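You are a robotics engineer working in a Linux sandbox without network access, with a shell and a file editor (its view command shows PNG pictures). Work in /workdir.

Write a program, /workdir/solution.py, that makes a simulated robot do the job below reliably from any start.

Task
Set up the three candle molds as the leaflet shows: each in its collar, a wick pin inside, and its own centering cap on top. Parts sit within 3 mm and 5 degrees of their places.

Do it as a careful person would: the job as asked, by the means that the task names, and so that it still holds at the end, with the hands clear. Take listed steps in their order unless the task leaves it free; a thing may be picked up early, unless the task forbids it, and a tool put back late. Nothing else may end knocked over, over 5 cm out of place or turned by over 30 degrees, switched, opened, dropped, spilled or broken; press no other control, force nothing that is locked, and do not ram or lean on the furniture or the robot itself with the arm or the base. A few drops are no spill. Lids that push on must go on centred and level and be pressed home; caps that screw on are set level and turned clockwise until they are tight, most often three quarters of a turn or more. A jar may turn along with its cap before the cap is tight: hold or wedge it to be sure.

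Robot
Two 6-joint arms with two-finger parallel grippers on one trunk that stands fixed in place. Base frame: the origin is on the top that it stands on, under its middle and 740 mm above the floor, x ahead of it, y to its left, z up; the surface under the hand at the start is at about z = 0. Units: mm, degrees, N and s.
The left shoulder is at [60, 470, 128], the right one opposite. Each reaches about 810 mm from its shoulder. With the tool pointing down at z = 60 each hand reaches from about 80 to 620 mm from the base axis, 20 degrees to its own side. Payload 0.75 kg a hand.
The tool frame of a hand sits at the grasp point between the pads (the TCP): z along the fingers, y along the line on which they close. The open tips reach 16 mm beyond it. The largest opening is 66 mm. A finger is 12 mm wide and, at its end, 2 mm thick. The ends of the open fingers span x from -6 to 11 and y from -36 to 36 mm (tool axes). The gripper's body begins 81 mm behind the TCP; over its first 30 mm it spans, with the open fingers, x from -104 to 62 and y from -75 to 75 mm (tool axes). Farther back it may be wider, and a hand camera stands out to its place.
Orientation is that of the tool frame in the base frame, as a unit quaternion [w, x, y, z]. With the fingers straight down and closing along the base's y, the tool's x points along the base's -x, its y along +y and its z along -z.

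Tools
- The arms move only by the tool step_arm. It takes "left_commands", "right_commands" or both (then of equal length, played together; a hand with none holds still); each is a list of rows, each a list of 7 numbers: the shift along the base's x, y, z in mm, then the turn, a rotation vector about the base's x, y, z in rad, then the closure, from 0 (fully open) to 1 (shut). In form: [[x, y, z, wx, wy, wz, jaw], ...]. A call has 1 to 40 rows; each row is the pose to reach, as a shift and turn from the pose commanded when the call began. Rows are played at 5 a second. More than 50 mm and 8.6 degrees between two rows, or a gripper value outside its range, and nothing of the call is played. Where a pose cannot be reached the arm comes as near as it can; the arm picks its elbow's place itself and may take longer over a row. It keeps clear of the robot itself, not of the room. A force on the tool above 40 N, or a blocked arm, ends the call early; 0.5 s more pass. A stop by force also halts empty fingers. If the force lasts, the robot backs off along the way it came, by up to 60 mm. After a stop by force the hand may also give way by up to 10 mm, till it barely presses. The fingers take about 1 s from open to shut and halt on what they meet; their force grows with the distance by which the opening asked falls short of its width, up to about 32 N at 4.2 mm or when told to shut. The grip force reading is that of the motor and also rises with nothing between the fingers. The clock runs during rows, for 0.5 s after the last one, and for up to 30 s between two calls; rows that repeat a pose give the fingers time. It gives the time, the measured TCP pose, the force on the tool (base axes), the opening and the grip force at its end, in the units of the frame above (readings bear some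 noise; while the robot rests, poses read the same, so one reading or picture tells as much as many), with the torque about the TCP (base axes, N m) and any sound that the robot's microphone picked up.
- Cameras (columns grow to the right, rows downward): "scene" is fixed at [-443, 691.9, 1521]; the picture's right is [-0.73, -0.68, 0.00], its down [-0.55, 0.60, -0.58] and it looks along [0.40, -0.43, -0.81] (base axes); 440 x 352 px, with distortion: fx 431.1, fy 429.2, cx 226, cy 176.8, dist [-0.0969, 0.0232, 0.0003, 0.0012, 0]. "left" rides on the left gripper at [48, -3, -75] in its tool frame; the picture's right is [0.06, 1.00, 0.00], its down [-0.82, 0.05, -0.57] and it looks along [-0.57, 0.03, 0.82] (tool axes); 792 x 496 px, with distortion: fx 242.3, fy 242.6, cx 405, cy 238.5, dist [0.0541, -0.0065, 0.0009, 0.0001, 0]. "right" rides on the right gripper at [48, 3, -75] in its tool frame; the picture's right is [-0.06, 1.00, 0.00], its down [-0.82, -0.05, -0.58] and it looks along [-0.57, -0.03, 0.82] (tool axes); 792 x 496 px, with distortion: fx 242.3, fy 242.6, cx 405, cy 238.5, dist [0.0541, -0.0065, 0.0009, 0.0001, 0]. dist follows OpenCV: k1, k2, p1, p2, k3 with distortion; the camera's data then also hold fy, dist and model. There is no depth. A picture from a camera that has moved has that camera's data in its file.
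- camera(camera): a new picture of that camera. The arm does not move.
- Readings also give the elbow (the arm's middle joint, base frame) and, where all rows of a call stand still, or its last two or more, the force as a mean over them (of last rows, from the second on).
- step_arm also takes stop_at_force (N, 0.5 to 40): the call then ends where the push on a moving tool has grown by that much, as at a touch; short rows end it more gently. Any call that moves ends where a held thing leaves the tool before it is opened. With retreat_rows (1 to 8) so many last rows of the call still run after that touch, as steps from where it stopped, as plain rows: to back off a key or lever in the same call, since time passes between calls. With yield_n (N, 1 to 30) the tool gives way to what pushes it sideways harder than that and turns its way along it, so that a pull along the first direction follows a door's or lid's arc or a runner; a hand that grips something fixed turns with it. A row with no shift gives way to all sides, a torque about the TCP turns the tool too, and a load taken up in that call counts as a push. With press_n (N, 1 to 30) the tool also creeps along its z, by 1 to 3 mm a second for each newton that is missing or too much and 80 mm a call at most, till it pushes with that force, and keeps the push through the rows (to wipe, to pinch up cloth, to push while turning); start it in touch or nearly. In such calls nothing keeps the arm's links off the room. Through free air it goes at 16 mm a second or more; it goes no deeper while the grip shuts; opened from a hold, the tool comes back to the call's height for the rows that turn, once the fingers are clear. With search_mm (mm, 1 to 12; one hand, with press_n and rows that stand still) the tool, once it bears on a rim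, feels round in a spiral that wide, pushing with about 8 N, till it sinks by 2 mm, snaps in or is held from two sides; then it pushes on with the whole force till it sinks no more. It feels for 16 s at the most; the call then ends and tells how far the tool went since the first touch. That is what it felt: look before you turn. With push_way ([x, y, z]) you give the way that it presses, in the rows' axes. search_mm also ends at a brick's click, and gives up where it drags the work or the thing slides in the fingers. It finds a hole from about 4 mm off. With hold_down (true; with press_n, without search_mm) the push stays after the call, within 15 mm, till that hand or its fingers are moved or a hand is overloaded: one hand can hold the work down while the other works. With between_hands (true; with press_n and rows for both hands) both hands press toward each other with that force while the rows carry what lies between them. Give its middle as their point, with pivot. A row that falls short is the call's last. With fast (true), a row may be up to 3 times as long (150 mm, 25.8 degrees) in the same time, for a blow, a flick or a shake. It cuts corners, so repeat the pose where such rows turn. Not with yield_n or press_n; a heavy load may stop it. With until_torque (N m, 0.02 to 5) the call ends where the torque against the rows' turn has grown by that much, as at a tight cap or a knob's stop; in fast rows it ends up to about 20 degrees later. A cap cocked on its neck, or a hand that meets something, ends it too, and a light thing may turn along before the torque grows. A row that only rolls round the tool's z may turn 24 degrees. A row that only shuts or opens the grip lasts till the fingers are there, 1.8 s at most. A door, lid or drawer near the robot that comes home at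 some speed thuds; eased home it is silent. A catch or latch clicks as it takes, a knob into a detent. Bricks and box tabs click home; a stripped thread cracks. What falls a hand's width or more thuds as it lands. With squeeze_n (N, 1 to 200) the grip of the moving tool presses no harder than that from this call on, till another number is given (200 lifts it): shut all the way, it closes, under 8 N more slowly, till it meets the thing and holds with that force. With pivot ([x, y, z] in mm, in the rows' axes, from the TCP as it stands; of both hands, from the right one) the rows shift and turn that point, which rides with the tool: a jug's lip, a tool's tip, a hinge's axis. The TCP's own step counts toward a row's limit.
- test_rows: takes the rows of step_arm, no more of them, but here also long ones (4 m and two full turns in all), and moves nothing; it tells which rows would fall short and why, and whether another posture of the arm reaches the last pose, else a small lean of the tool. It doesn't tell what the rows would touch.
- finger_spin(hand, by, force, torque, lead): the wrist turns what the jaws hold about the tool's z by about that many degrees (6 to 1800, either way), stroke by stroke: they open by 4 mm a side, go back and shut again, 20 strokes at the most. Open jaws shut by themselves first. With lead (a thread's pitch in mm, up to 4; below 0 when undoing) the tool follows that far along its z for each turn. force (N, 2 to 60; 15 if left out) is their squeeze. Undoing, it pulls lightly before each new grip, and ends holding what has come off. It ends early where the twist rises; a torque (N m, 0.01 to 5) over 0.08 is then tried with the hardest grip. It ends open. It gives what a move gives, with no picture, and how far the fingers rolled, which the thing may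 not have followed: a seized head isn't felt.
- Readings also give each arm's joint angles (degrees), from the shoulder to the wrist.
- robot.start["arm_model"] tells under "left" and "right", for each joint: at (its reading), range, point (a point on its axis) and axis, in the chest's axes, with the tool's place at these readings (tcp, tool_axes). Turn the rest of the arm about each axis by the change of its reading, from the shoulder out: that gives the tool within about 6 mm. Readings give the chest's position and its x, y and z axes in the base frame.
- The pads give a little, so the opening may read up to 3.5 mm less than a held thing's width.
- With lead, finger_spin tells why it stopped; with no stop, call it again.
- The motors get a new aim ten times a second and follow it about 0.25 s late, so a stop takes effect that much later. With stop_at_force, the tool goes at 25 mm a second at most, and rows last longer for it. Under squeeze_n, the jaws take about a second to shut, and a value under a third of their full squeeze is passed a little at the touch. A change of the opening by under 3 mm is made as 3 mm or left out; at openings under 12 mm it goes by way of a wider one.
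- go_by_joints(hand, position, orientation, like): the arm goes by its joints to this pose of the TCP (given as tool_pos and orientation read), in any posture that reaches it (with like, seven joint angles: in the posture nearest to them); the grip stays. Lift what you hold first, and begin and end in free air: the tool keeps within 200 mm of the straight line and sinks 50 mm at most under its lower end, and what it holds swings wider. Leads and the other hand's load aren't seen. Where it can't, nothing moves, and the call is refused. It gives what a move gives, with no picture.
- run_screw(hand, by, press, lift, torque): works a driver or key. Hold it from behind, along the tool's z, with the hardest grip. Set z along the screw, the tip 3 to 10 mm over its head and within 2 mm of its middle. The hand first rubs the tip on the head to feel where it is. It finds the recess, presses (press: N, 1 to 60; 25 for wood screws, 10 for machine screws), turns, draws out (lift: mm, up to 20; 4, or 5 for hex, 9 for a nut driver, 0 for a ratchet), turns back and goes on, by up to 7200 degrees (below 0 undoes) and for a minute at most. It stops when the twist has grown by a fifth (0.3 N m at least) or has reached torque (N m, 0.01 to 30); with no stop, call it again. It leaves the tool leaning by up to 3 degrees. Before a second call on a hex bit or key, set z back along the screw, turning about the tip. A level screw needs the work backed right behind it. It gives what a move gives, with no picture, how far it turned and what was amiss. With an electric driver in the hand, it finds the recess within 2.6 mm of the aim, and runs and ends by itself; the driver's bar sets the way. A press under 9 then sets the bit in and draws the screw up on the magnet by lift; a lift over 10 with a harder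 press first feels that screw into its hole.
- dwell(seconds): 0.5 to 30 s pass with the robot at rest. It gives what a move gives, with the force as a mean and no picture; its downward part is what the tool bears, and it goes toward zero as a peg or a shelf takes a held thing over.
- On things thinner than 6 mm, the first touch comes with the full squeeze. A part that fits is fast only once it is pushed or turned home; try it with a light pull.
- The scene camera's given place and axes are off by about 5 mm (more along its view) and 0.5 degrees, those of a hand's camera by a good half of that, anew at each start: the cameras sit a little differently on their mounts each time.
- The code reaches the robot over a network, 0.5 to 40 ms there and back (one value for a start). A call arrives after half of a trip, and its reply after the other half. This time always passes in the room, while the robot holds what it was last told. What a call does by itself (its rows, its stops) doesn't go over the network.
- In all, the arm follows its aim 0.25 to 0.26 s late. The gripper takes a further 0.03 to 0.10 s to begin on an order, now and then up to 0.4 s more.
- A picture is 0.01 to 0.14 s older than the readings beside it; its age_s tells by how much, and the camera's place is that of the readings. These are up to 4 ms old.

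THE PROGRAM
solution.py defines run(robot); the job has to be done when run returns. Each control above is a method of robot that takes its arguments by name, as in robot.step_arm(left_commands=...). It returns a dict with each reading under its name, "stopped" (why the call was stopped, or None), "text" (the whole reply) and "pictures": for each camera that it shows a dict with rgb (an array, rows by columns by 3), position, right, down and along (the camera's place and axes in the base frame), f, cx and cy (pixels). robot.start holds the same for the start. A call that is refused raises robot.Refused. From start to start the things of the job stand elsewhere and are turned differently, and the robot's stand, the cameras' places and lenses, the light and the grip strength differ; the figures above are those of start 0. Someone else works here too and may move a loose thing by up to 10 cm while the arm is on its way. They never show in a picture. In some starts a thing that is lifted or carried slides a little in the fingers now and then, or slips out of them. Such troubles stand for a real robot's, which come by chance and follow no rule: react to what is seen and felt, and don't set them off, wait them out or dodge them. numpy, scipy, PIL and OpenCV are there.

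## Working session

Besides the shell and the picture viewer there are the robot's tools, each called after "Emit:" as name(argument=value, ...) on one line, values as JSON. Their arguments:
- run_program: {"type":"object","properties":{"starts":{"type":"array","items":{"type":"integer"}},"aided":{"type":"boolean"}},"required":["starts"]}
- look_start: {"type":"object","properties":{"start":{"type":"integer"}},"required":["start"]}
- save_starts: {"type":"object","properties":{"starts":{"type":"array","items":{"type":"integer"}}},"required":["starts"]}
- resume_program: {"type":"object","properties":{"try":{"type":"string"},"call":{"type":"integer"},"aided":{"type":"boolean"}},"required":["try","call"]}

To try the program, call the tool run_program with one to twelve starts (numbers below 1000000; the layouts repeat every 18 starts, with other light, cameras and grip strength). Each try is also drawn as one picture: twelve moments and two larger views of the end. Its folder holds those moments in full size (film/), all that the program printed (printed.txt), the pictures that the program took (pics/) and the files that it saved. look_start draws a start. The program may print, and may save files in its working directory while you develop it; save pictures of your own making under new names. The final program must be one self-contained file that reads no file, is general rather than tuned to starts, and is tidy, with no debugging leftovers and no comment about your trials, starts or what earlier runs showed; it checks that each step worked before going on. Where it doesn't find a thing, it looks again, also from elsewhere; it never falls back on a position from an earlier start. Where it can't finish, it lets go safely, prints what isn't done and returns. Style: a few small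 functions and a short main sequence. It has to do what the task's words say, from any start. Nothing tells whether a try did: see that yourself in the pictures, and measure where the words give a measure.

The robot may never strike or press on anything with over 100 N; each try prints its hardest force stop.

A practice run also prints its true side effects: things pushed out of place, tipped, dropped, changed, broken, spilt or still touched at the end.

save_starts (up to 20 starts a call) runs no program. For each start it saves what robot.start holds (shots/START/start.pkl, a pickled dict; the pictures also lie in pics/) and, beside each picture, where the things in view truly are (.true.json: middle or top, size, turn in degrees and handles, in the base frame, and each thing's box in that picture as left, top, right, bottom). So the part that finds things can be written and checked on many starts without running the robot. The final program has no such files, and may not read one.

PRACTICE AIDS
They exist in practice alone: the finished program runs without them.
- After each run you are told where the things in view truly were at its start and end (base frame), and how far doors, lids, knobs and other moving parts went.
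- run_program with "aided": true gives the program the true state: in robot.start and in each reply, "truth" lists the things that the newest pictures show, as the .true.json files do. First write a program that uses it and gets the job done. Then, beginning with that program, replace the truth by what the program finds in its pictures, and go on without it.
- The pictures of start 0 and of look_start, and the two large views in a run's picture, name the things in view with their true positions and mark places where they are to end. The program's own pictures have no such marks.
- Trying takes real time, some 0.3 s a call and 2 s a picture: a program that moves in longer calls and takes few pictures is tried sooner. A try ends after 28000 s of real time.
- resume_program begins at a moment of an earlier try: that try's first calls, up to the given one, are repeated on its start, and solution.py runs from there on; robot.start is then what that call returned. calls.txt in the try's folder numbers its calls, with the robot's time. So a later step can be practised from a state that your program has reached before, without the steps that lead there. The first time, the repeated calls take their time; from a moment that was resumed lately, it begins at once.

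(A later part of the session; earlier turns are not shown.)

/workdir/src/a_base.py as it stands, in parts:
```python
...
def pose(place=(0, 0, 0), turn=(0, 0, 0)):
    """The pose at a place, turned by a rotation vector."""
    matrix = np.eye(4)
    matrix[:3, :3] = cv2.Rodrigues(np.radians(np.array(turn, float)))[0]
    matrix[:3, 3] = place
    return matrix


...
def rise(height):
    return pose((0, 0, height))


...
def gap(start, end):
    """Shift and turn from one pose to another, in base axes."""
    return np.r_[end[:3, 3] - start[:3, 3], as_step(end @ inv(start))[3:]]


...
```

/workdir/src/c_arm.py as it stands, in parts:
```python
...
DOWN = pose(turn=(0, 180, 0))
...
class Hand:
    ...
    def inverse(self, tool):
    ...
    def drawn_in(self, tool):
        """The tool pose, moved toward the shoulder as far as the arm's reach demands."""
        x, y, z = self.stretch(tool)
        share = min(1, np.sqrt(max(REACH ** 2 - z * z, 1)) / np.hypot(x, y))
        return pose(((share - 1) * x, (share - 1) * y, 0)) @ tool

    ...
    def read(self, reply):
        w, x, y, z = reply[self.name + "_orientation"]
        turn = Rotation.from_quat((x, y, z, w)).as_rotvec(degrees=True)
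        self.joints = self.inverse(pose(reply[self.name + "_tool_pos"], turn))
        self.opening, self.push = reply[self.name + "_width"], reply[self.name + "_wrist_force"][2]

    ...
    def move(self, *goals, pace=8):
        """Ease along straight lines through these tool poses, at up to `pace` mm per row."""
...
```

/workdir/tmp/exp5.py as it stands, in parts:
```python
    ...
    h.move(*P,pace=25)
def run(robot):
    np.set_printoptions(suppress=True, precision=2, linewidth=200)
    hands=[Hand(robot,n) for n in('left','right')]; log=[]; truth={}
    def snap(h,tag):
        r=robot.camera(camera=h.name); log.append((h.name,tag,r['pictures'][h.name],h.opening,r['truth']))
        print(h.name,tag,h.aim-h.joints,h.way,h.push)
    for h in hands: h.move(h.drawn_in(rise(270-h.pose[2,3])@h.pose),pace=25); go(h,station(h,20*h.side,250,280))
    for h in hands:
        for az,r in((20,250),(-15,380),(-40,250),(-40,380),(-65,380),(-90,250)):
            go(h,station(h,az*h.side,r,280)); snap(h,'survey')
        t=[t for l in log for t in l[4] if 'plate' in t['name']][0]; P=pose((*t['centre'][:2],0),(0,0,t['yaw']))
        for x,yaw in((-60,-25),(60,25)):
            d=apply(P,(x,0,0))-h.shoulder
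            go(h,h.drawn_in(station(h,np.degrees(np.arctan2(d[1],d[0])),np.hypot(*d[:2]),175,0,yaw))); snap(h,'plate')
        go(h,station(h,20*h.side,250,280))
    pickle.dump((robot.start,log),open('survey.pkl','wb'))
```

Emit:
run_program(starts=[18,19,20,21,22,23,24,25,26], aided=true)

```text
start 18: the program ran to its end; ended at 79 s after 40 calls; force stops 0; side effects: none; picture: runs/013_start18/film.png
truly, at the start (base frame, mm): pouring plate middle [245.0, -71.0, 11.0], turned 69.0 degrees; round mold middle [465.0, -242.0, 33.0], turned 82.0 degrees; wick pin middle [407.0, 372.0, 51.0], turned 5.0 degrees; round centering cap middle [481.0, 235.0, 8.0], turned 58.0 degrees; square mold middle [121.0, -277.0, 33.0], turned 176.0 degrees; wick pin middle [453.0, -106.0, 51.0], turned 159.0 degrees; square centering cap middle [473.0, 38.0, 8.0], turned -9.0 degrees; hexagon mold middle [348.0, -363.0, 33.0], turned 68.0 degrees; wick pin middle [321.0, -460.0, 51.0], turned 102.0 degrees; hexagon centering cap middle [207.0, 287.0, 8.0], turned -151.0 degrees; leaflet middle [678.0, -87.0, 133.0], turned -87.0 degrees
truly, at the end (base frame, mm): pouring plate middle [245.0, -71.0, 11.0], turned 69.0 degrees; round mold middle [465.0, -242.0, 33.0], turned 82.0 degrees; wick pin middle [407.0, 372.0, 51.0], turned 5.0 degrees; round centering cap middle [481.0, 235.0, 8.0], turned 58.0 degrees; square mold middle [121.0, -277.0, 33.0], turned 176.0 degrees; wick pin middle [453.0, -106.0, 51.0], turned 159.0 degrees; square centering cap middle [473.0, 38.0, 8.0], turned -9.0 degrees; hexagon mold middle [348.0, -363.0, 33.0], turned 68.0 degrees; wick pin middle [321.0, -460.0, 51.0], turned 102.0 degrees; hexagon centering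 cap middle [207.0, 287.0, 8.0], turned -151.0 degrees
left survey [-1.4  -0.57  2.11  1.12 -1.77 -0.74] [-1. -1.  1.  1. -1. -1.] 3.3
left survey [-0.9   0.17  1.39  1.25 -1.22 -0.07] [-1. -1. -1.  1.  1. -1.] -3.7
left survey [-1.1   1.06  2.2   1.09 -1.53 -0.27] [-1.  1.  1.  1. -1.  1.] 1.7
left survey [-0.68 -0.07  1.36  1.24 -1.2   0.06] [-1. -1. -1. -1.  1.  1.] -3.0
left survey [-0.82  1.85  1.93  1.27 -1.61 -0.17] [-1.  1. -1.  1.  1.  1.] -3.5
left survey [-0.92  1.31  2.37  0.96 -1.67 -0.34] [-1.  1.  1. -1. -1.  1.] 2.8
left plate [-0.25  1.33  3.36  1.56 -3.07  0.22] [ 1. -1. -1.  1.  1.  1.] -2.9
left plate [-0.09  1.28 -0.22  0.84 -0.02 -0.44] [ 1.  1.  1. -1. -1. -1.] 1.1
right survey [ 0.83  0.88  1.15 -0.66 -0.93  0.39] [ 1.  1.  1. -1. -1.  1.] 2.1
right survey [ 0.43 -0.17  0.07 -0.51 -0.14  0.06] [ 1. -1. -1. -1.  1.  1.] -3.9
right survey [ 0.77  1.27  1.16 -0.35 -0.67  0.26] [ 1.  1.  1.  1. -1. -1.] 2.8
right survey [ 0.5  -0.44 -0.15 -0.89 -0.16  0.05] [ 1. -1. -1. -1.  1. -1.] -3.7
right survey [ 0.43 -0.05  0.09 -0.56 -0.32  0.04] [ 1. -1. -1.  1. -1. -1.] -3.0
right survey [ 0.41  1.46  1.22 -0.59 -0.55  0.08] [ 1.  1.  1. -1. -1. -1.] 2.5
right plate [ 0.11 -0.75 -0.18 -0.38 -0.28  0.57] [-1. -1.  1.  1. -1.  1.] 1.4
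right plate [ 0.49 -0.51 -0.81 -0.98  0.19  0.03] [ 1. -1. -1. -1.  1. -1.] -2.6

start 19: the program ran to its end; ended at 78 s after 39 calls; force stops 0; side effects: none; picture: runs/013_start19/film.png
truly, at the start (base frame, mm): pouring plate middle [240.0, -35.0, 11.0], turned -99.0 degrees; round mold middle [433.0, -184.0, 33.0], turned -48.0 degrees; wick pin middle [410.0, -3.0, 51.0], turned -151.0 degrees; round centering cap middle [301.0, 190.0, 8.0], turned -90.0 degrees; square mold middle [286.0, -274.0, 33.0], turned -5.0 degrees; wick pin middle [113.0, 351.0, 51.0], turned -124.0 degrees; square centering cap middle [190.0, 214.0, 8.0], turned -108.0 degrees; hexagon mold middle [397.0, -91.0, 33.0], turned 144.0 degrees; wick pin middle [119.0, 85.0, 51.0], turned 92.0 degrees; hexagon centering cap middle [424.0, 162.0, 8.0], turned -9.0 degrees; leaflet middle [620.0, -107.0, 133.0], turned -100.0 degrees
truly, at the end (base frame, mm): pouring plate middle [240.0, -35.0, 11.0], turned -99.0 degrees; round mold middle [433.0, -184.0, 33.0], turned -48.0 degrees; wick pin middle [410.0, -3.0, 51.0], turned -151.0 degrees; round centering cap middle [301.0, 190.0, 8.0], turned -90.0 degrees; square mold middle [286.0, -274.0, 33.0], turned -5.0 degrees; wick pin middle [113.0, 351.0, 51.0], turned -124.0 degrees; square centering cap middle [190.0, 214.0, 8.0], turned -108.0 degrees; hexagon mold middle [397.0, -91.0, 33.0], turned 144.0 degrees; wick pin middle [119.0, 85.0, 51.0], turned 92.0 degrees; hexagon centering cap middle [424.0, 162.0, 8.0], turned -9.0 degrees
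left survey [-0.93 -0.58  1.62  0.94 -1.06 -0.44] [-1. -1.  1.  1. -1. -1.] 3.4
left survey [-0.65 -0.08  0.78  0.88 -0.94 -0.05] [-1. -1. -1.  1.  1. -1.] -4.0
left survey [-0.81  1.23  1.68  0.82 -1.15 -0.21] [-1.  1.  1.  1. -1.  1.] 3.3
left survey [-0.45  0.11  1.06  1.02 -1.02  0.06] [-1. -1. -1. -1.  1.  1.] -3.2
left survey [-0.6   2.17  1.02  1.06 -0.99  0.13] [-1.  1. -1.  1. -1.  1.] -3.7
left survey [-0.71  1.31  1.69  0.83 -1.04 -0.01] [-1.  1.  1. -1. -1.  1.] 3.5
left plate [-0.39 -0.23  0.2   1.17 -1.61 -0.25] [ 1. -1. -1.  1. -1.  1.] -2.0
left plate [-0.33 -0.48 -0.68  0.59 -0.01 -0.39] [-1. -1. -1. -1.  1. -1.] -1.8
right survey [ 1.03 -0.53  1.62 -1.1  -1.25  0.44] [ 1. -1.  1. -1. -1. -1.] 1.5
right survey [ 0.75 -0.06  1.09 -1.07 -0.89  0.16] [ 1. -1. -1. -1.  1.  1.] -3.9
right survey [ 0.74  1.14  1.58 -0.84 -1.25  0.23] [ 1.  1.  1. -1. -1. -1.] 2.2
right survey [ 0.29  0.25  1.36 -1.05 -0.95  0.11] [ 1. -1. -1.  1.  1.  1.] -3.2
right survey [ 0.59  2.02  1.48 -0.86 -0.85  0.02] [ 1.  1.  1. -1. -1. -1.] -0.5
right survey [ 0.8   1.24  1.49 -0.93 -0.89  0.05] [ 1.  1.  1.  1. -1.  1.] 2.5
right plate [ 0.07 -0.96 -1.34 -0.52  0.51  0.56] [-1. -1. -1. -1.  1.  1.] -2.5
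right plate [ 0.39  1.99  1.46 -1.17 -1.71  0.77] [-1.  1.  1.  1. -1. -1.] 0.1

start 20: the program ran to its end; ended at 79 s after 40 calls; force stops 0; side effects: none; picture: runs/013_start20/film.png
truly, at the start (base frame, mm): pouring plate middle [306.0, 58.0, 11.0], turned -89.0 degrees; round mold middle [340.0, -349.0, 33.0], turned 130.0 degrees; wick pin middle [176.0, 188.0, 51.0], turned 164.0 degrees; round centering cap middle [218.0, 313.0, 8.0], turned -155.0 degrees; square mold middle [419.0, -57.0, 33.0], turned -130.0 degrees; wick pin middle [311.0, 419.0, 51.0], turned -117.0 degrees; square centering cap middle [119.0, 41.0, 8.0], turned 160.0 degrees; hexagon mold middle [299.0, -212.0, 33.0], turned 172.0 degrees; wick pin middle [210.0, -152.0, 51.0], turned 174.0 degrees; hexagon centering cap middle [412.0, 312.0, 8.0], turned 137.0 degrees; leaflet middle [638.0, 41.0, 133.0], turned -70.0 degrees
truly, at the end (base frame, mm): pouring plate middle [306.0, 58.0, 11.0], turned -89.0 degrees; round mold middle [340.0, -349.0, 33.0], turned 130.0 degrees; wick pin middle [176.0, 188.0, 51.0], turned 164.0 degrees; round centering cap middle [218.0, 313.0, 8.0], turned -155.0 degrees; square mold middle [419.0, -57.0, 33.0], turned -130.0 degrees; wick pin middle [311.0, 419.0, 51.0], turned -117.0 degrees; square centering cap middle [119.0, 41.0, 8.0], turned 160.0 degrees; hexagon mold middle [299.0, -212.0, 33.0], turned 172.0 degrees; wick pin middle [210.0, -152.0, 51.0], turned 174.0 degrees; hexagon centering cap middle [412.0, 312.0, 8.0], turned 137.0 degrees
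left survey [-0.93  1.12  1.05  0.71 -0.88 -0.46] [-1.  1.  1.  1. -1. -1.] 3.3
left survey [-0.76 -0.22  0.12  1.13 -0.44 -0.11] [-1. -1. -1.  1.  1. -1.] -5.4
left survey [-0.81  1.1   1.12  0.68 -0.87 -0.34] [-1.  1.  1.  1. -1.  1.] 3.6
left survey [-0.73 -0.67 -0.52  0.76  0.24 -0.22] [-1. -1. -1. -1.  1.  1.] -3.8
left survey [-0.52  1.91  0.67  0.89 -0.64 -0.02] [-1.  1. -1.  1.  1.  1.] -2.2
left survey [-0.49  0.97  1.11  0.74 -0.9  -0.02] [-1.  1.  1. -1. -1.  1.] 3.5
left plate [-0.49 -0.29 -0.11  1.18 -1.16 -0.73] [ 1. -1. -1.  1. -1.  1.] -1.3
left plate [-0.27 -1.37 -2.47  0.47  1.31 -0.53] [-1. -1. -1. -1.  1. -1.] -3.3
right survey [ 1.4   1.31  2.35 -1.17 -1.73  1.05] [ 1.  1.  1. -1. -1.  1.] 3.1
right survey [ 0.88 -0.21  1.02 -1.11 -0.95  0.25] [ 1. -1. -1. -1.  1.  1.] -4.2
right survey [ 1.24  0.88  1.8  -1.06 -1.52  0.42] [ 1.  1.  1. -1. -1. -1.] 3.6
right survey [ 0.69 -0.75 -0.17 -1.11 -0.26 -0.11] [ 1. -1. -1.  1.  1. -1.] -4.0
right survey [ 0.63  1.67  0.72 -1.11 -0.88 -0.2 ] [ 1.  1. -1. -1.  1. -1.] -2.1
right survey [ 0.71  1.21  1.95 -0.99 -1.71  0.23] [ 1.  1.  1.  1. -1. -1.] 3.0
right plate [ 0.02 -1.83 -2.93 -0.65  1.38  0.55] [-1. -1. -1. -1.  1.  1.] -4.2
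right plate [ 0.45  2.24  1.25 -1.36 -1.48  0.2 ] [-1.  1.  1.  1. -1. -1.] 1.0

start 21: the program ran to its end; ended at 71 s after 39 calls; force stops 0; side effects: none; picture: runs/013_start21/film.png
truly, at the start (base frame, mm): pouring plate middle [304.0, 71.0, 11.0], turned 84.0 degrees; round mold middle [295.0, -428.0, 33.0], turned 129.0 degrees; wick pin middle [140.0, 208.0, 51.0], turned 88.0 degrees; round centering cap middle [466.0, 268.0, 8.0], turned 67.0 degrees; square mold middle [441.0, -41.0, 33.0], turned 126.0 degrees; wick pin middle [433.0, 63.0, 51.0], turned -43.0 degrees; square centering cap middle [239.0, 487.0, 8.0], turned 99.0 degrees; hexagon mold middle [234.0, -341.0, 33.0], turned 58.0 degrees; wick pin middle [175.0, 24.0, 51.0], turned -6.0 degrees; hexagon centering cap middle [110.0, 311.0, 8.0], turned -20.0 degrees; leaflet middle [628.0, -112.0, 133.0], turned -93.0 degrees
truly, at the end (base frame, mm): pouring plate middle [304.0, 71.0, 11.0], turned 84.0 degrees; round mold middle [295.0, -428.0, 33.0], turned 129.0 degrees; wick pin middle [140.0, 208.0, 51.0], turned 88.0 degrees; round centering cap middle [466.0, 268.0, 8.0], turned 67.0 degrees; square mold middle [441.0, -41.0, 33.0], turned 126.0 degrees; wick pin middle [433.0, 63.0, 51.0], turned -43.0 degrees; square centering cap middle [239.0, 487.0, 8.0], turned 99.0 degrees; hexagon mold middle [234.0, -341.0, 33.0], turned 58.0 degrees; wick pin middle [175.0, 24.0, 51.0], turned -6.0 degrees; hexagon centering cap middle [110.0, 311.0, 8.0], turned -20.0 degrees
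left survey [-0.54  1.23 -0.15  0.23 -0.06 -0.23] [-1.  1. -1.  1.  1.  1.] -1.4
left survey [-0.35 -0.54 -0.76  0.34  0.35  0.1 ] [-1. -1. -1.  1.  1. -1.] -3.5
left survey [-0.27  1.22  0.64  0.19 -0.17 -0.03] [-1.  1.  1.  1. -1.  1.] 3.3
left survey [-0.12 -0.57 -0.93 -0.06  0.63 -0.06] [-1. -1. -1. -1.  1. -1.] -4.4
left survey [-0.33 -0.21 -0.21  0.35  0.01  0.07] [-1. -1. -1.  1.  1.  1.] -4.4
left survey [-0.19  1.5   0.93  0.17 -0.44 -0.01] [-1.  1.  1.  1. -1. -1.] 2.7
left plate [ 0.05 -0.54 -1.37  0.45  0.35  0.15] [ 1. -1. -1. -1. -1.  1.] -2.3
left plate [ 0.32  1.66 -0.06 -0.06  0.08 -0.  ] [ 1.  1.  1.  1. -1. -1.] 1.5
right survey [-0.08  0.51  0.76 -0.19 -0.29  0.  ] [-1.  1.  1. -1. -1.  0.] 3.0
right survey [ 0.22 -0.58 -0.68 -0.    0.73 -0.01] [ 1. -1. -1.  1.  1.  0.] -4.9
right survey [ 0.02  1.42  1.17  0.09 -0.54 -0.13] [ 1.  1.  1.  1. -1.  0.] 3.1
right survey [-0.1  -0.28 -0.17 -0.1   0.28  0.  ] [-1. -1. -1.  1.  1.  0.] -5.3
right survey [ 0.2   1.73 -0.22 -0.04  0.18  0.04] [ 1.  1. -1.  1.  1.  0.] -3.7
right survey [ 0.21  1.09  0.88 -0.01 -0.29  0.03] [ 1.  1.  1.  1. -1.  0.] 3.7
right plate [-0.18 -0.52 -1.3   0.34  0.72  0.24] [-1. -1. -1.  1.  1.  1.] -3.6
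right plate [ 0.29  0.05 -0.33 -0.35  0.04 -0.3 ] [ 1. -1. -1.  1.  1. -1.] -1.4

start 22: the program ran to its end; ended at 79 s after 40 calls; force stops 0; side effects: none; picture: runs/013_start22/film.png
truly, at the start (base frame, mm): pouring plate middle [215.0, -22.0, 11.0], turned -131.0 degrees; round mold middle [251.0, -445.0, 33.0], turned 141.0 degrees; wick pin middle [494.0, 133.0, 51.0], turned 104.0 degrees; round centering cap middle [307.0, 266.0, 8.0], turned -141.0 degrees; square mold middle [401.0, -276.0, 33.0], turned 54.0 degrees; wick pin middle [144.0, 203.0, 51.0], turned 130.0 degrees; square centering cap middle [424.0, 301.0, 8.0], turned -98.0 degrees; hexagon mold middle [423.0, -83.0, 33.0], turned -97.0 degrees; wick pin middle [408.0, 86.0, 51.0], turned 132.0 degrees; hexagon centering cap middle [179.0, 335.0, 8.0], turned 57.0 degrees; leaflet middle [670.0, 61.0, 133.0], turned -79.0 degrees
truly, at the end (base frame, mm): pouring plate middle [215.0, -22.0, 11.0], turned -131.0 degrees; round mold middle [251.0, -445.0, 33.0], turned 141.0 degrees; wick pin middle [494.0, 133.0, 51.0], turned 104.0 degrees; round centering cap middle [307.0, 266.0, 8.0], turned -141.0 degrees; square mold middle [401.0, -276.0, 33.0], turned 54.0 degrees; wick pin middle [144.0, 203.0, 51.0], turned 130.0 degrees; square centering cap middle [424.0, 301.0, 8.0], turned -98.0 degrees; hexagon mold middle [423.0, -83.0, 33.0], turned -97.0 degrees; wick pin middle [408.0, 86.0, 51.0], turned 132.0 degrees; hexagon centering cap middle [179.0, 335.0, 8.0], turned 57.0 degrees
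left survey [-1.18  1.17  1.09  0.72 -0.89 -1.08] [-1.  1.  1.  1. -1. -1.] 2.7
left survey [-0.65 -0.42 -0.32  0.79 -0.05 -0.  ] [-1. -1. -1.  1.  1. -1.] -4.4
left survey [-0.66  0.97  1.03  0.8  -0.79 -0.05] [-1.  1.  1.  1. -1.  1.] 2.6
left survey [-0.45 -0.4  -0.44  0.66 -0.18 -0.25] [-1. -1. -1.  1.  1. -1.] -3.9
left survey [-0.55  1.51 -0.01  0.81 -0.37  0.27] [-1.  1. -1. -1.  1.  1.] 0.5
left survey [-0.49  1.1   1.02  0.73 -0.78  0.03] [-1.  1.  1.  1. -1.  1.] 2.6
left plate [-0.06 -0.37 -0.78  0.69 -0.68 -0.04] [ 1. -1. -1. -1. -1.  1.] -1.2
left plate [-0.31 -1.19 -2.54  0.49  1.33 -0.23] [-1. -1. -1.  1.  1. -1.] 1.9
right survey [ 1.24  1.09  1.38 -0.91 -1.1   0.87] [ 1.  1.  1. -1. -1.  1.] 3.0
right survey [ 0.87 -0.36  0.03 -0.88 -0.46  0.36] [ 1. -1. -1.  1.  1.  1.] -4.1
right survey [ 1.05  1.13  1.34 -0.99 -1.09  0.58] [ 1.  1.  1. -1. -1. -1.] 3.2
right survey [ 0.66 -0.42  0.19 -0.77 -0.49  0.28] [ 1. -1. -1.  1.  1. -1.] -3.9
right survey [ 0.54  1.96  0.85 -1.1  -0.89 -0.12] [ 1.  1. -1.  1.  1. -1.] -3.0
right survey [ 0.87  1.11  1.33 -1.26 -1.08  0.08] [ 1.  1.  1. -1. -1. -1.] 2.9
right plate [ 0.14 -0.75 -1.22 -0.72  0.33  0.47] [-1. -1. -1. -1.  1.  1.] -2.6
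right plate [ 0.68  1.78  1.   -1.04 -1.68  0.42] [ 1.  1.  1.  1. -1. -1.] 2.1

start 23: the program ran to its end; ended at 78 s after 39 calls; force stops 0; side effects: none; picture: runs/013_start23/film.png
truly, at the start (base frame, mm): pouring plate middle [160.0, 70.0, 11.0], turned 84.0 degrees; round mold middle [305.0, -146.0, 33.0], turned -47.0 degrees; wick pin middle [322.0, 53.0, 51.0], turned 153.0 degrees; round centering cap middle [358.0, 442.0, 8.0], turned 146.0 degrees; square mold middle [200.0, -324.0, 33.0], turned 72.0 degrees; wick pin middle [410.0, 261.0, 51.0], turned -142.0 degrees; square centering cap middle [368.0, 151.0, 8.0], turned -9.0 degrees; hexagon mold middle [306.0, -341.0, 33.0], turned 13.0 degrees; wick pin middle [435.0, -35.0, 51.0], turned 41.0 degrees; hexagon centering cap middle [215.0, 384.0, 8.0], turned -171.0 degrees; leaflet middle [629.0, -34.0, 133.0], turned -85.0 degrees
truly, at the end (base frame, mm): pouring plate middle [160.0, 70.0, 11.0], turned 84.0 degrees; round mold middle [305.0, -146.0, 33.0], turned -47.0 degrees; wick pin middle [322.0, 53.0, 51.0], turned 153.0 degrees; round centering cap middle [358.0, 442.0, 8.0], turned 146.0 degrees; square mold middle [200.0, -324.0, 33.0], turned 72.0 degrees; wick pin middle [410.0, 261.0, 51.0], turned -142.0 degrees; square centering cap middle [368.0, 151.0, 8.0], turned -9.0 degrees; hexagon mold middle [306.0, -341.0, 33.0], turned 13.0 degrees; wick pin middle [435.0, -35.0, 51.0], turned 41.0 degrees
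left survey [-0.79 -0.63  1.61  0.98 -1.24 -0.3 ] [-1. -1.  1.  1. -1.  1.] 2.9
left survey [-0.69  0.11  1.05  1.09 -0.97  0.01] [-1. -1. -1. -1.  1. -1.] -4.7
left survey [-0.93  1.15  1.87  0.88 -1.39 -0.48] [-1.  1.  1.  1. -1.  1.] 3.3
left survey [-0.53 -0.27  0.42  0.81 -0.54 -0.34] [-1. -1. -1. -1.  1. -1.] -5.1
left survey [-0.7   1.87  0.84  1.15 -0.75  0.17] [-1.  1. -1.  1.  1.  1.] -4.1
left survey [-0.83  1.32  1.98  0.99 -1.37 -0.34] [-1.  1.  1.  1. -1.  1.] 1.7
left plate [-0.26 -0.14  0.24  1.18 -1.5  -0.22] [ 1. -1. -1. -1. -1.  1.] -1.8
left plate [ 0.02  0.58  0.53  0.6  -0.62 -0.53] [ 1.  1.  1.  1. -1. -1.] 1.6
right survey [ 0.85  0.72  1.46 -0.87 -1.21  0.63] [ 1.  1.  1. -1. -1.  1.] 2.9
right survey [ 0.51 -0.03  0.71 -0.72 -0.6  -0.18] [ 1. -1. -1. -1.  1.  1.] -3.8
right survey [ 0.83  1.45  1.44 -0.79 -0.83  0.2 ] [ 1.  1.  1.  1. -1. -1.] 2.2
right survey [ 0.55 -0.34  0.25 -0.91 -0.27  0.02] [ 1. -1. -1. -1.  1.  1.] -4.0
right survey [ 0.75  0.08  0.72 -0.9  -0.7   0.02] [ 1. -1. -1.  1.  1. -1.] -3.1
right survey [ 0.77  1.37  1.43 -0.81 -0.96  0.28] [ 1.  1.  1. -1. -1.  1.] 1.1
right plate [ 0.07 -0.74 -0.99 -0.47  0.    0.66] [-1. -1. -1.  1. -1.  1.] -1.1
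right plate [ 0.47  0.52  0.99 -1.05 -1.03 -0.25] [ 1. -1. -1. -1.  1. -1.] -2.3

start 24: the program ran to its end; ended at 79 s after 40 calls; force stops 0; side effects: none; picture: runs/013_start24/film.png
truly, at the start (base frame, mm): pouring plate middle [202.0, -18.0, 11.0], turned -109.0 degrees; round mold middle [48.0, -212.0, 33.0], turned -141.0 degrees; wick pin middle [370.0, 115.0, 51.0], turned 137.0 degrees; round centering cap middle [299.0, 250.0, 8.0], turned -97.0 degrees; square mold middle [295.0, -320.0, 33.0], turned -1.0 degrees; wick pin middle [110.0, 255.0, 51.0], turned 43.0 degrees; square centering cap middle [375.0, 36.0, 8.0], turned -1.0 degrees; hexagon mold middle [406.0, -378.0, 33.0], turned 42.0 degrees; wick pin middle [411.0, -140.0, 51.0], turned -7.0 degrees; hexagon centering cap middle [430.0, 200.0, 8.0], turned 137.0 degrees; leaflet middle [583.0, -85.0, 133.0], turned -90.0 degrees
truly, at the end (base frame, mm): pouring plate middle [202.0, -18.0, 11.0], turned -109.0 degrees; round mold middle [48.0, -212.0, 33.0], turned -141.0 degrees; wick pin middle [370.0, 115.0, 51.0], turned 137.0 degrees; round centering cap middle [299.0, 250.0, 8.0], turned -97.0 degrees; square mold middle [295.0, -320.0, 33.0], turned -1.0 degrees; wick pin middle [110.0, 255.0, 51.0], turned 43.0 degrees; square centering cap middle [375.0, 36.0, 8.0], turned -1.0 degrees; hexagon mold middle [406.0, -378.0, 33.0], turned 42.0 degrees; wick pin middle [411.0, -140.0, 51.0], turned -7.0 degrees; hexagon centering cap middle [430.0, 200.0, 8.0], turned 137.0 degrees
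left survey [-1.31 -0.52  2.05  1.1  -1.75 -0.93] [-1. -1.  1.  1. -1. -1.] 2.1
left survey [-0.89 -0.22  0.92  1.18 -0.92 -0.04] [-1. -1. -1.  1.  1. -1.] -3.5
left survey [-1.1   1.28  1.96  1.12 -1.29 -0.39] [-1.  1.  1.  1. -1.  1.] 3.2
left survey [-0.68 -0.41  0.77  1.09 -0.64 -0.21] [-1. -1. -1.  1.  1.  1.] -4.5
left survey [-0.68  0.19  1.62  1.13 -1.4   0.13] [-1. -1. -1.  1.  1.  1.] -3.3
left survey [-0.82  1.28  1.99  1.11 -1.37 -0.18] [-1.  1.  1.  1. -1.  1.] 2.0
left plate [-0.44 -0.17  0.75  1.48 -2.02 -0.31] [ 1. -1. -1.  1. -1.  1.] -1.7
left plate [-0.34 -0.96 -1.14  0.68  0.41 -0.39] [-1. -1. -1.  1.  1. -1.] 1.3
right survey [ 1.08  0.66  1.05 -0.66 -0.86  1.03] [ 1.  1.  1. -1. -1.  1.] 1.3
right survey [ 0.56 -0.42 -0.18 -0.85 -0.09  0.02] [ 1. -1. -1. -1.  1.  1.] -3.5
right survey [ 1.    0.98  0.59 -0.92 -0.44  0.28] [ 1.  1.  1. -1. -1. -1.] 1.8
right survey [ 0.51 -0.51 -0.39 -0.89 -0.22 -0.01] [ 1. -1. -1. -1.  1.  1.] -3.7
right survey [ 0.53  1.93  0.1  -0.85 -0.41 -0.17] [ 1.  1. -1. -1. -1. -1.] -0.4
right survey [ 0.44  1.44  1.02 -0.85 -0.67 -0.36] [ 1.  1.  1. -1. -1.  1.] 2.3
right plate [-0.01 -0.71 -1.47 -0.41  0.56  0.19] [-1. -1. -1. -1.  1.  1.] -2.1
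right plate [ 0.48  1.93  0.69 -0.81 -0.89  0.21] [ 1.  1.  1.  1. -1. -1.] 0.2

start 25: the program ran to its end; ended at 76 s after 40 calls; force stops 0; side effects: none; picture: runs/013_start25/film.png
truly, at the start (base frame, mm): pouring plate middle [141.0, 76.0, 11.0], turned -85.0 degrees; round mold middle [316.0, -260.0, 33.0], turned 111.0 degrees; wick pin middle [289.0, 129.0, 51.0], turned -144.0 degrees; round centering cap middle [294.0, 459.0, 8.0], turned 97.0 degrees; square mold middle [501.0, -170.0, 33.0], turned 178.0 degrees; wick pin middle [261.0, 252.0, 51.0], turned 113.0 degrees; square centering cap middle [435.0, 131.0, 8.0], turned -142.0 degrees; hexagon mold middle [313.0, -120.0, 33.0], turned 135.0 degrees; wick pin middle [276.0, -37.0, 51.0], turned 78.0 degrees; hexagon centering cap middle [261.0, 360.0, 8.0], turned 63.0 degrees; leaflet middle [618.0, 90.0, 133.0], turned -90.0 degrees
truly, at the end (base frame, mm): pouring plate middle [141.0, 76.0, 11.0], turned -85.0 degrees; round mold middle [316.0, -260.0, 33.0], turned 111.0 degrees; wick pin middle [289.0, 129.0, 51.0], turned -144.0 degrees; round centering cap middle [294.0, 459.0, 8.0], turned 97.0 degrees; square mold middle [501.0, -170.0, 33.0], turned 178.0 degrees; wick pin middle [261.0, 252.0, 51.0], turned 113.0 degrees; square centering cap middle [435.0, 131.0, 8.0], turned -142.0 degrees; hexagon mold middle [313.0, -120.0, 33.0], turned 135.0 degrees; wick pin middle [276.0, -37.0, 51.0], turned 78.0 degrees; hexagon centering cap middle [261.0, 360.0, 8.0], turned 63.0 degrees
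left survey [-0.8   1.01  1.04  0.66 -0.86 -0.49] [-1.  1.  1.  1. -1. -1.] 2.1
left survey [-0.46 -0.27  0.01  0.62 -0.12 -0.04] [-1. -1. -1.  1.  1. -1.] -3.4
left survey [-0.82  1.21  1.28  0.67 -0.81 -0.26] [-1.  1.  1.  1. -1.  1.] 2.6
left survey [-0.46 -0.52 -0.64  0.58  0.51 -0.12] [-1. -1. -1.  1.  1.  1.] -4.5
left survey [-0.08 -0.28 -0.21  0.62  0.07  0.12] [-1. -1. -1.  1.  1.  1.] -4.1
left survey [-0.57  1.03  0.9   0.69 -0.66 -0.15] [-1.  1.  1.  1. -1.  1.] 2.1
left plate [-0.02 -0.52  0.58  0.82 -0.97 -0.27] [ 1. -1.  1.  1. -1.  1.] 1.7
left plate [-0.26 -0.73 -1.16  0.43  0.77 -0.62] [-1. -1. -1.  1.  1. -1.] -1.7
right survey [ 1.01  0.82  1.23 -0.86 -0.9   0.47] [ 1.  1.  1. -1. -1.  1.] 3.1
right survey [ 0.71 -0.04  0.63 -1.07 -0.68 -0.25] [ 1. -1. -1. -1.  1. -1.] -4.0
right survey [ 0.82  0.99  1.22 -1.02 -1.2   0.39] [ 1.  1.  1. -1. -1. -1.] 2.5
right survey [ 0.64 -0.56 -0.36 -0.83 -0.06  0.21] [ 1. -1. -1. -1.  1.  1.] -4.0
right survey [ 0.7   0.23  0.78 -0.76 -0.84 -0.15] [ 1. -1. -1.  1.  1. -1.] 0.4
right survey [ 0.68  1.01  1.36 -1.11 -1.06  0.09] [ 1.  1.  1. -1. -1. -1.] 2.8
right plate [-0.23 -0.55 -0.63 -0.5   0.14  0.27] [-1. -1. -1.  1.  1.  1.] -4.2
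right plate [ 0.24  2.59  1.62 -1.34 -1.61 -0.12] [-1.  1.  1. -1. -1. -1.] 1.8

start 26: the program ran to its end; ended at 77 s after 39 calls; force stops 0; side effects: none; picture: runs/013_start26/film.png
truly, at the start (base frame, mm): pouring plate middle [307.0, -70.0, 11.0], turned -91.0 degrees; round mold middle [101.0, -5.0, 33.0], turned -85.0 degrees; wick pin middle [459.0, 70.0, 51.0], turned 98.0 degrees; round centering cap middle [310.0, 171.0, 8.0], turned 45.0 degrees; square mold middle [183.0, -197.0, 33.0], turned 38.0 degrees; wick pin middle [191.0, 55.0, 51.0], turned -132.0 degrees; square centering cap middle [139.0, 283.0, 8.0], turned -165.0 degrees; hexagon mold middle [480.0, -238.0, 33.0], turned 12.0 degrees; wick pin middle [415.0, -57.0, 51.0], turned 8.0 degrees; hexagon centering cap middle [418.0, 201.0, 8.0], turned -166.0 degrees; leaflet middle [686.0, -14.0, 133.0], turned -91.0 degrees
truly, at the end (base frame, mm): pouring plate middle [307.0, -70.0, 11.0], turned -91.0 degrees; round mold middle [101.0, -5.0, 33.0], turned -85.0 degrees; wick pin middle [459.0, 70.0, 51.0], turned 98.0 degrees; round centering cap middle [310.0, 171.0, 8.0], turned 45.0 degrees; square mold middle [183.0, -197.0, 33.0], turned 38.0 degrees; wick pin middle [191.0, 55.0, 51.0], turned -132.0 degrees; square centering cap middle [139.0, 283.0, 8.0], turned -165.0 degrees; hexagon mold middle [480.0, -238.0, 33.0], turned 12.0 degrees; wick pin middle [415.0, -57.0, 51.0], turned 8.0 degrees; hexagon centering cap middle [418.0, 201.0, 8.0], turned -166.0 degrees
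left survey [-0.98  1.    1.48  0.96 -1.02 -0.76] [-1.  1.  1.  1. -1. -1.] 3.5
left survey [-0.82 -0.05  0.78  1.14 -0.9  -0.02] [-1. -1. -1.  1.  1. -1.] -4.2
left survey [-0.84  1.34  1.65  0.84 -1.03 -0.37] [-1.  1.  1.  1. -1.  1.] 3.8
left survey [-0.54  0.09  0.74  0.8  -0.84 -0.33] [-1. -1. -1. -1.  1. -1.] -4.4
left survey [-0.67  1.93  0.97  1.07 -0.84  0.07] [-1.  1. -1.  1.  1.  1.] -2.1
left survey [-0.86  1.21  1.59  0.95 -1.1  -0.26] [-1.  1.  1. -1. -1.  1.] 2.9
left plate [-0.2   0.58  1.22  1.2  -1.46  0.03] [ 1. -1. -1.  1.  1.  1.] -3.7
left plate [-0.37  1.87 -0.1   0.63 -0.19 -0.27] [-1.  1. -1. -1.  1. -1.] 0.8
right survey [ 0.64  0.76  1.61 -0.77 -1.22  0.61] [ 1.  1.  1. -1. -1.  1.] 2.5
right survey [ 0.66  0.11  1.13 -0.76 -0.77  0.04] [ 1. -1. -1. -1.  1.  1.] -4.5
right survey [ 0.84  1.36  1.58 -0.71 -1.02  0.37] [ 1.  1.  1. -1. -1. -1.] 2.6
right survey [ 0.63 -0.32  0.14 -0.76 -0.09  0.28] [ 1. -1. -1. -1.  1. -1.] -4.1
right survey [ 0.44  1.97  0.77 -0.84 -0.61 -0.11] [ 1.  1. -1. -1.  1. -1.] 0.6
right survey [ 0.93  1.25  1.47 -0.88 -0.92  0.24] [ 1.  1.  1. -1. -1. -1.] 2.2
right plate [ 0.02 -0.76 -1.01 -0.36  0.35  0.53] [-1. -1. -1. -1.  1.  1.] -2.3
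right plate [ 0.4   2.01  1.2  -1.02 -1.32  0.18] [-1.  1.  1.  1. -1. -1.] 2.0
```

```bash
cd /workdir; ls runs; du -sh runs; df -h . | tail -1
```

```text
002_start1
003_start0
004_start1
005_start1
006_start4
007_start4
008_start1
008_start2
009_start5
010_start5
011_start5
012_start5
013_start18
013_start19
013_start20
013_start21
013_start22
013_start23
013_start24
013_start25
013_start26
517M	runs
/dev/vda        252G  2.0G   80G   3% /
```

```bash
cd /workdir; python3 - <<'E'
s=open('tmp/exp5.py').read()
s=s.replace("def run(robot):","LOG=open('log.txt','w')\ndef print(*a): LOG.write(' '.join(map(str,a))+'\\n'); LOG.flush()\ndef run(robot):")
s=s.replace("    for h in hands: h.move(h.drawn_in(rise(270","""    for h in hands:
        T=h.drawn_in(pose(h.pose[:3,3]+(0,0,10))@DOWN)
        r=robot.go_by_joints(hand=h.name,position=T[:3,3].tolist(),orientation=[0,0,1,0]); h.read(r); h.aim=h.inverse(T)
        print('gbj',r['t'],r['stopped'],gap(T,h.pose),h.aim-h.joints)
    for h in hands: h.move(h.drawn_in(rise(270""")
open('tmp/exp5.py','w').write(s)
E
cat src/a_base.py src/b_vision.py src/c_arm.py tmp/exp5.py > solution.py
```

```text
(no output)
```

Emit:
run_program(starts=[27,28,29,30,31,32,33,34,35], aided=true)

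```text
start 27: the program ran to its end; ended at 80 s after 41 calls; force stops 0; side effects: none; picture: runs/014_start27/film.png
truly, at the start (base frame, mm): pouring plate middle [247.0, -13.0, 11.0], turned 88.0 degrees; round mold middle [332.0, 191.0, 33.0], turned -117.0 degrees; wick pin middle [0.0, -217.0, 51.0], turned -154.0 degrees; round centering cap middle [-6.0, -329.0, 8.0], turned -96.0 degrees; square mold middle [293.0, 382.0, 33.0], turned -82.0 degrees; square centering cap middle [205.0, -476.0, 8.0], turned 162.0 degrees; hexagon mold middle [60.0, 306.0, 33.0], turned -127.0 degrees; wick pin middle [120.0, 162.0, 51.0], turned -130.0 degrees; hexagon centering cap middle [344.0, -339.0, 8.0], turned 99.0 degrees
truly, at the end (base frame, mm): pouring plate middle [247.0, -13.0, 11.0], turned 88.0 degrees; round mold middle [332.0, 191.0, 33.0], turned -117.0 degrees; wick pin middle [0.0, -217.0, 51.0], turned -154.0 degrees; round centering cap middle [-6.0, -329.0, 8.0], turned -96.0 degrees; square mold middle [293.0, 382.0, 33.0], turned -82.0 degrees; wick pin middle [152.0, -10.0, 51.0], turned -5.0 degrees; square centering cap middle [205.0, -476.0, 8.0], turned 162.0 degrees; hexagon mold middle [60.0, 306.0, 33.0], turned -127.0 degrees; wick pin middle [120.0, 162.0, 51.0], turned -130.0 degrees; hexagon centering cap middle [344.0, -339.0, 8.0], turned 99.0 degrees

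start 28: the program ran to its end; ended at 78 s after 41 calls; force stops 0; side effects: none; picture: runs/014_start28/film.png
truly, at the start (base frame, mm): pouring plate middle [184.0, 71.0, 11.0], turned 66.0 degrees; round mold middle [354.0, -391.0, 33.0], turned 154.0 degrees; wick pin middle [183.0, 313.0, 51.0], turned 37.0 degrees; round centering cap middle [408.0, -68.0, 8.0], turned -137.0 degrees; square mold middle [222.0, -366.0, 33.0], turned -162.0 degrees; wick pin middle [206.0, -191.0, 51.0], turned 125.0 degrees; square centering cap middle [454.0, 191.0, 8.0], turned 162.0 degrees; hexagon mold middle [412.0, -165.0, 33.0], turned -128.0 degrees; wick pin middle [432.0, -294.0, 51.0], turned 157.0 degrees; hexagon centering cap middle [343.0, 305.0, 8.0], turned -131.0 degrees; leaflet middle [668.0, 6.0, 133.0], turned -92.0 degrees
truly, at the end (base frame, mm): pouring plate middle [184.0, 71.0, 11.0], turned 66.0 degrees; round mold middle [354.0, -391.0, 33.0], turned 154.0 degrees; wick pin middle [183.0, 313.0, 51.0], turned 37.0 degrees; round centering cap middle [408.0, -68.0, 8.0], turned -137.0 degrees; square mold middle [222.0, -366.0, 33.0], turned -162.0 degrees; wick pin middle [206.0, -191.0, 51.0], turned 125.0 degrees; square centering cap middle [454.0, 191.0, 8.0], turned 162.0 degrees; hexagon mold middle [412.0, -165.0, 33.0], turned -128.0 degrees; wick pin middle [432.0, -294.0, 51.0], turned 157.0 degrees; hexagon centering cap middle [343.0, 305.0, 8.0], turned -131.0 degrees

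start 29: the program ran to its end; ended at 75 s after 42 calls; force stops 0; side effects: none; picture: runs/014_start29/film.png
truly, at the start (base frame, mm): pouring plate middle [148.0, -159.0, 11.0], turned -160.0 degrees; round mold middle [267.0, -573.0, 33.0], turned 2.0 degrees; wick pin middle [202.0, 25.0, 51.0], turned -138.0 degrees; round centering cap middle [407.0, 39.0, 8.0], turned 127.0 degrees; square mold middle [312.0, -434.0, 33.0], turned -131.0 degrees; wick pin middle [421.0, 160.0, 51.0], turned 126.0 degrees; square centering cap middle [275.0, 236.0, 8.0], turned -82.0 degrees; hexagon mold middle [397.0, -359.0, 33.0], turned 58.0 degrees; wick pin middle [350.0, -255.0, 51.0], turned 107.0 degrees; hexagon centering cap middle [175.0, 158.0, 8.0], turned 28.0 degrees; leaflet middle [636.0, -238.0, 133.0], turned -88.0 degrees
truly, at the end (base frame, mm): pouring plate middle [148.0, -159.0, 11.0], turned -160.0 degrees; round mold middle [267.0, -573.0, 33.0], turned 2.0 degrees; wick pin middle [202.0, 25.0, 51.0], turned -138.0 degrees; round centering cap middle [407.0, 39.0, 8.0], turned 127.0 degrees; square mold middle [312.0, -434.0, 33.0], turned -131.0 degrees; wick pin middle [421.0, 160.0, 51.0], turned 126.0 degrees; square centering cap middle [275.0, 236.0, 8.0], turned -82.0 degrees; hexagon mold middle [397.0, -359.0, 33.0], turned 58.0 degrees; wick pin middle [350.0, -255.0, 51.0], turned 107.0 degrees; hexagon centering cap middle [175.0, 158.0, 8.0], turned 28.0 degrees

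start 30: the program ran to its end; ended at 82 s after 42 calls; force stops 0; side effects: none; picture: runs/014_start30/film.png
truly, at the start (base frame, mm): pouring plate middle [247.0, 60.0, 11.0], turned -171.0 degrees; round mold middle [75.0, -157.0, 33.0], turned 51.0 degrees; wick pin middle [299.0, 477.0, 51.0], turned 25.0 degrees; round centering cap middle [308.0, 348.0, 8.0], turned 3.0 degrees; square mold middle [294.0, -60.0, 33.0], turned -173.0 degrees; wick pin middle [284.0, 256.0, 51.0], turned -59.0 degrees; square centering cap middle [68.0, 201.0, 8.0], turned -48.0 degrees; hexagon mold middle [189.0, -100.0, 33.0], turned 30.0 degrees; wick pin middle [214.0, -270.0, 51.0], turned -21.0 degrees; hexagon centering cap middle [184.0, 359.0, 8.0], turned 177.0 degrees; leaflet middle [561.0, 97.0, 133.0], turned -98.0 degrees
truly, at the end (base frame, mm): pouring plate middle [247.0, 60.0, 11.0], turned -171.0 degrees; round mold middle [75.0, -157.0, 33.0], turned 51.0 degrees; wick pin middle [299.0, 477.0, 51.0], turned 25.0 degrees; round centering cap middle [308.0, 348.0, 8.0], turned 3.0 degrees; square mold middle [294.0, -60.0, 33.0], turned -173.0 degrees; wick pin middle [284.0, 256.0, 51.0], turned -59.0 degrees; square centering cap middle [68.0, 201.0, 8.0], turned -48.0 degrees; hexagon mold middle [189.0, -100.0, 33.0], turned 30.0 degrees; wick pin middle [214.0, -270.0, 51.0], turned -21.0 degrees; hexagon centering cap middle [184.0, 359.0, 8.0], turned 177.0 degrees

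start 31: the program ran to its end; ended at 78 s after 41 calls; force stops 0; side effects: none; picture: runs/014_start31/film.png
truly, at the start (base frame, mm): pouring plate middle [289.0, -43.0, 11.0], turned -87.0 degrees; round mold middle [149.0, -251.0, 33.0], turned 101.0 degrees; wick pin middle [295.0, 398.0, 51.0], turned -54.0 degrees; round centering cap middle [443.0, 202.0, 8.0], turned 94.0 degrees; square mold middle [148.0, -41.0, 33.0], turned 108.0 degrees; wick pin middle [178.0, 102.0, 51.0], turned 23.0 degrees; square centering cap middle [335.0, 182.0, 8.0], turned -57.0 degrees; hexagon mold middle [427.0, -224.0, 33.0], turned -18.0 degrees; wick pin middle [192.0, -410.0, 51.0], turned 150.0 degrees; hexagon centering cap middle [201.0, 259.0, 8.0], turned -16.0 degrees; leaflet middle [650.0, 22.0, 133.0], turned -73.0 degrees
truly, at the end (base frame, mm): pouring plate middle [289.0, -43.0, 11.0], turned -87.0 degrees; round mold middle [149.0, -251.0, 33.0], turned 101.0 degrees; wick pin middle [295.0, 398.0, 51.0], turned -54.0 degrees; round centering cap middle [443.0, 202.0, 8.0], turned 94.0 degrees; square mold middle [148.0, -41.0, 33.0], turned 108.0 degrees; wick pin middle [178.0, 102.0, 51.0], turned 23.0 degrees; square centering cap middle [335.0, 182.0, 8.0], turned -57.0 degrees; hexagon mold middle [427.0, -224.0, 33.0], turned -18.0 degrees; wick pin middle [192.0, -410.0, 51.0], turned 150.0 degrees; hexagon centering cap middle [201.0, 259.0, 8.0], turned -16.0 degrees

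start 32: the program ran to its end; ended at 80 s after 42 calls; force stops 0; side effects: none; picture: runs/014_start32/film.png
truly, at the start (base frame, mm): pouring plate middle [244.0, -69.0, 11.0], turned 96.0 degrees; round mold middle [249.0, -499.0, 33.0], turned -79.0 degrees; wick pin middle [493.0, 115.0, 51.0], turned 2.0 degrees; round centering cap middle [130.0, 328.0, 8.0], turned 130.0 degrees; square mold middle [66.0, -153.0, 33.0], turned -107.0 degrees; wick pin middle [401.0, -79.0, 51.0], turned 165.0 degrees; square centering cap middle [349.0, 188.0, 8.0], turned -82.0 degrees; hexagon mold middle [271.0, -278.0, 33.0], turned -180.0 degrees; wick pin middle [57.0, -272.0, 51.0], turned -92.0 degrees; hexagon centering cap middle [154.0, 223.0, 8.0], turned 80.0 degrees; leaflet middle [615.0, -185.0, 133.0], turned -101.0 degrees
truly, at the end (base frame, mm): pouring plate middle [244.0, -69.0, 11.0], turned 96.0 degrees; round mold middle [249.0, -499.0, 33.0], turned -79.0 degrees; wick pin middle [493.0, 115.0, 51.0], turned 2.0 degrees; round centering cap middle [130.0, 328.0, 8.0], turned 130.0 degrees; square mold middle [66.0, -153.0, 33.0], turned -107.0 degrees; wick pin middle [401.0, -79.0, 51.0], turned 165.0 degrees; square centering cap middle [349.0, 188.0, 8.0], turned -82.0 degrees; hexagon mold middle [271.0, -278.0, 33.0], turned -180.0 degrees; wick pin middle [57.0, -272.0, 51.0], turned -92.0 degrees; hexagon centering cap middle [154.0, 223.0, 8.0], turned 80.0 degrees

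start 33: the program ran to its end; ended at 80 s after 42 calls; force stops 0; side effects: none; picture: runs/014_start33/film.png
truly, at the start (base frame, mm): pouring plate middle [254.0, 63.0, 11.0], turned -83.0 degrees; round mold middle [445.0, -208.0, 33.0], turned 64.0 degrees; wick pin middle [471.0, 251.0, 51.0], turned 65.0 degrees; round centering cap middle [494.0, 373.0, 8.0], turned 55.0 degrees; square mold middle [133.0, -290.0, 33.0], turned 55.0 degrees; wick pin middle [294.0, 336.0, 51.0], turned -37.0 degrees; square centering cap middle [199.0, 322.0, 8.0], turned 32.0 degrees; hexagon mold middle [393.0, -39.0, 33.0], turned -106.0 degrees; wick pin middle [217.0, -274.0, 51.0], turned -175.0 degrees; hexagon centering cap middle [337.0, 435.0, 8.0], turned 133.0 degrees; leaflet middle [663.0, 16.0, 133.0], turned -97.0 degrees
truly, at the end (base frame, mm): pouring plate middle [254.0, 63.0, 11.0], turned -83.0 degrees; round mold middle [445.0, -208.0, 33.0], turned 64.0 degrees; wick pin middle [471.0, 251.0, 51.0], turned 65.0 degrees; square mold middle [133.0, -290.0, 33.0], turned 55.0 degrees; wick pin middle [294.0, 336.0, 51.0], turned -37.0 degrees; square centering cap middle [199.0, 322.0, 8.0], turned 32.0 degrees; hexagon mold middle [393.0, -39.0, 33.0], turned -106.0 degrees; wick pin middle [217.0, -274.0, 51.0], turned -175.0 degrees; hexagon centering cap middle [337.0, 435.0, 8.0], turned 133.0 degrees

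start 34: the program ran to its end; ended at 79 s after 41 calls; force stops 0; side effects: none; picture: runs/014_start34/film.png
truly, at the start (base frame, mm): pouring plate middle [250.0, 121.0, 11.0], turned 84.0 degrees; round mold middle [243.0, -143.0, 33.0], turned 17.0 degrees; wick pin middle [460.0, 362.0, 51.0], turned -171.0 degrees; round centering cap middle [443.0, 232.0, 8.0], turned 44.0 degrees; square mold middle [209.0, -309.0, 33.0], turned -42.0 degrees; wick pin middle [288.0, 346.0, 51.0], turned 19.0 degrees; square centering cap middle [456.0, 137.0, 8.0], turned -92.0 degrees; hexagon mold middle [323.0, -266.0, 33.0], turned -86.0 degrees; wick pin middle [467.0, -282.0, 51.0], turned 118.0 degrees; hexagon centering cap middle [92.0, 323.0, 8.0], turned 29.0 degrees; leaflet middle [674.0, -43.0, 133.0], turned -98.0 degrees
truly, at the end (base frame, mm): pouring plate middle [250.0, 121.0, 11.0], turned 84.0 degrees; round mold middle [243.0, -143.0, 33.0], turned 17.0 degrees; wick pin middle [460.0, 362.0, 51.0], turned -171.0 degrees; round centering cap middle [443.0, 232.0, 8.0], turned 44.0 degrees; square mold middle [209.0, -309.0, 33.0], turned -42.0 degrees; wick pin middle [288.0, 346.0, 51.0], turned 19.0 degrees; square centering cap middle [456.0, 137.0, 8.0], turned -92.0 degrees; hexagon mold middle [323.0, -266.0, 33.0], turned -86.0 degrees; wick pin middle [467.0, -282.0, 51.0], turned 118.0 degrees; hexagon centering cap middle [92.0, 323.0, 8.0], turned 29.0 degrees

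start 35: the program ran to its end; ended at 79 s after 42 calls; force stops 0; side effects: none; picture: runs/014_start35/film.png
truly, at the start (base frame, mm): pouring plate middle [248.0, -98.0, 11.0], turned -86.0 degrees; round mold middle [292.0, -333.0, 33.0], turned -65.0 degrees; wick pin middle [402.0, -166.0, 51.0], turned 47.0 degrees; round centering cap middle [147.0, 153.0, 8.0], turned -95.0 degrees; square mold middle [400.0, -407.0, 33.0], turned 92.0 degrees; wick pin middle [319.0, 192.0, 51.0], turned 76.0 degrees; square centering cap middle [240.0, 184.0, 8.0], turned -27.0 degrees; hexagon mold middle [431.0, -81.0, 33.0], turned 170.0 degrees; hexagon centering cap middle [116.0, 279.0, 8.0], turned -140.0 degrees; leaflet middle [627.0, -123.0, 133.0], turned -82.0 degrees
truly, at the end (base frame, mm): pouring plate middle [248.0, -98.0, 11.0], turned -86.0 degrees; round mold middle [292.0, -333.0, 33.0], turned -65.0 degrees; wick pin middle [402.0, -166.0, 51.0], turned 47.0 degrees; round centering cap middle [147.0, 153.0, 8.0], turned -95.0 degrees; square mold middle [400.0, -407.0, 33.0], turned 92.0 degrees; wick pin middle [319.0, 192.0, 51.0], turned 76.0 degrees; square centering cap middle [240.0, 184.0, 8.0], turned -27.0 degrees; hexagon mold middle [431.0, -81.0, 33.0], turned 170.0 degrees; wick pin middle [119.0, -192.0, 51.0], turned 175.0 degrees; hexagon centering cap middle [116.0, 279.0, 8.0], turned -140.0 degrees
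```

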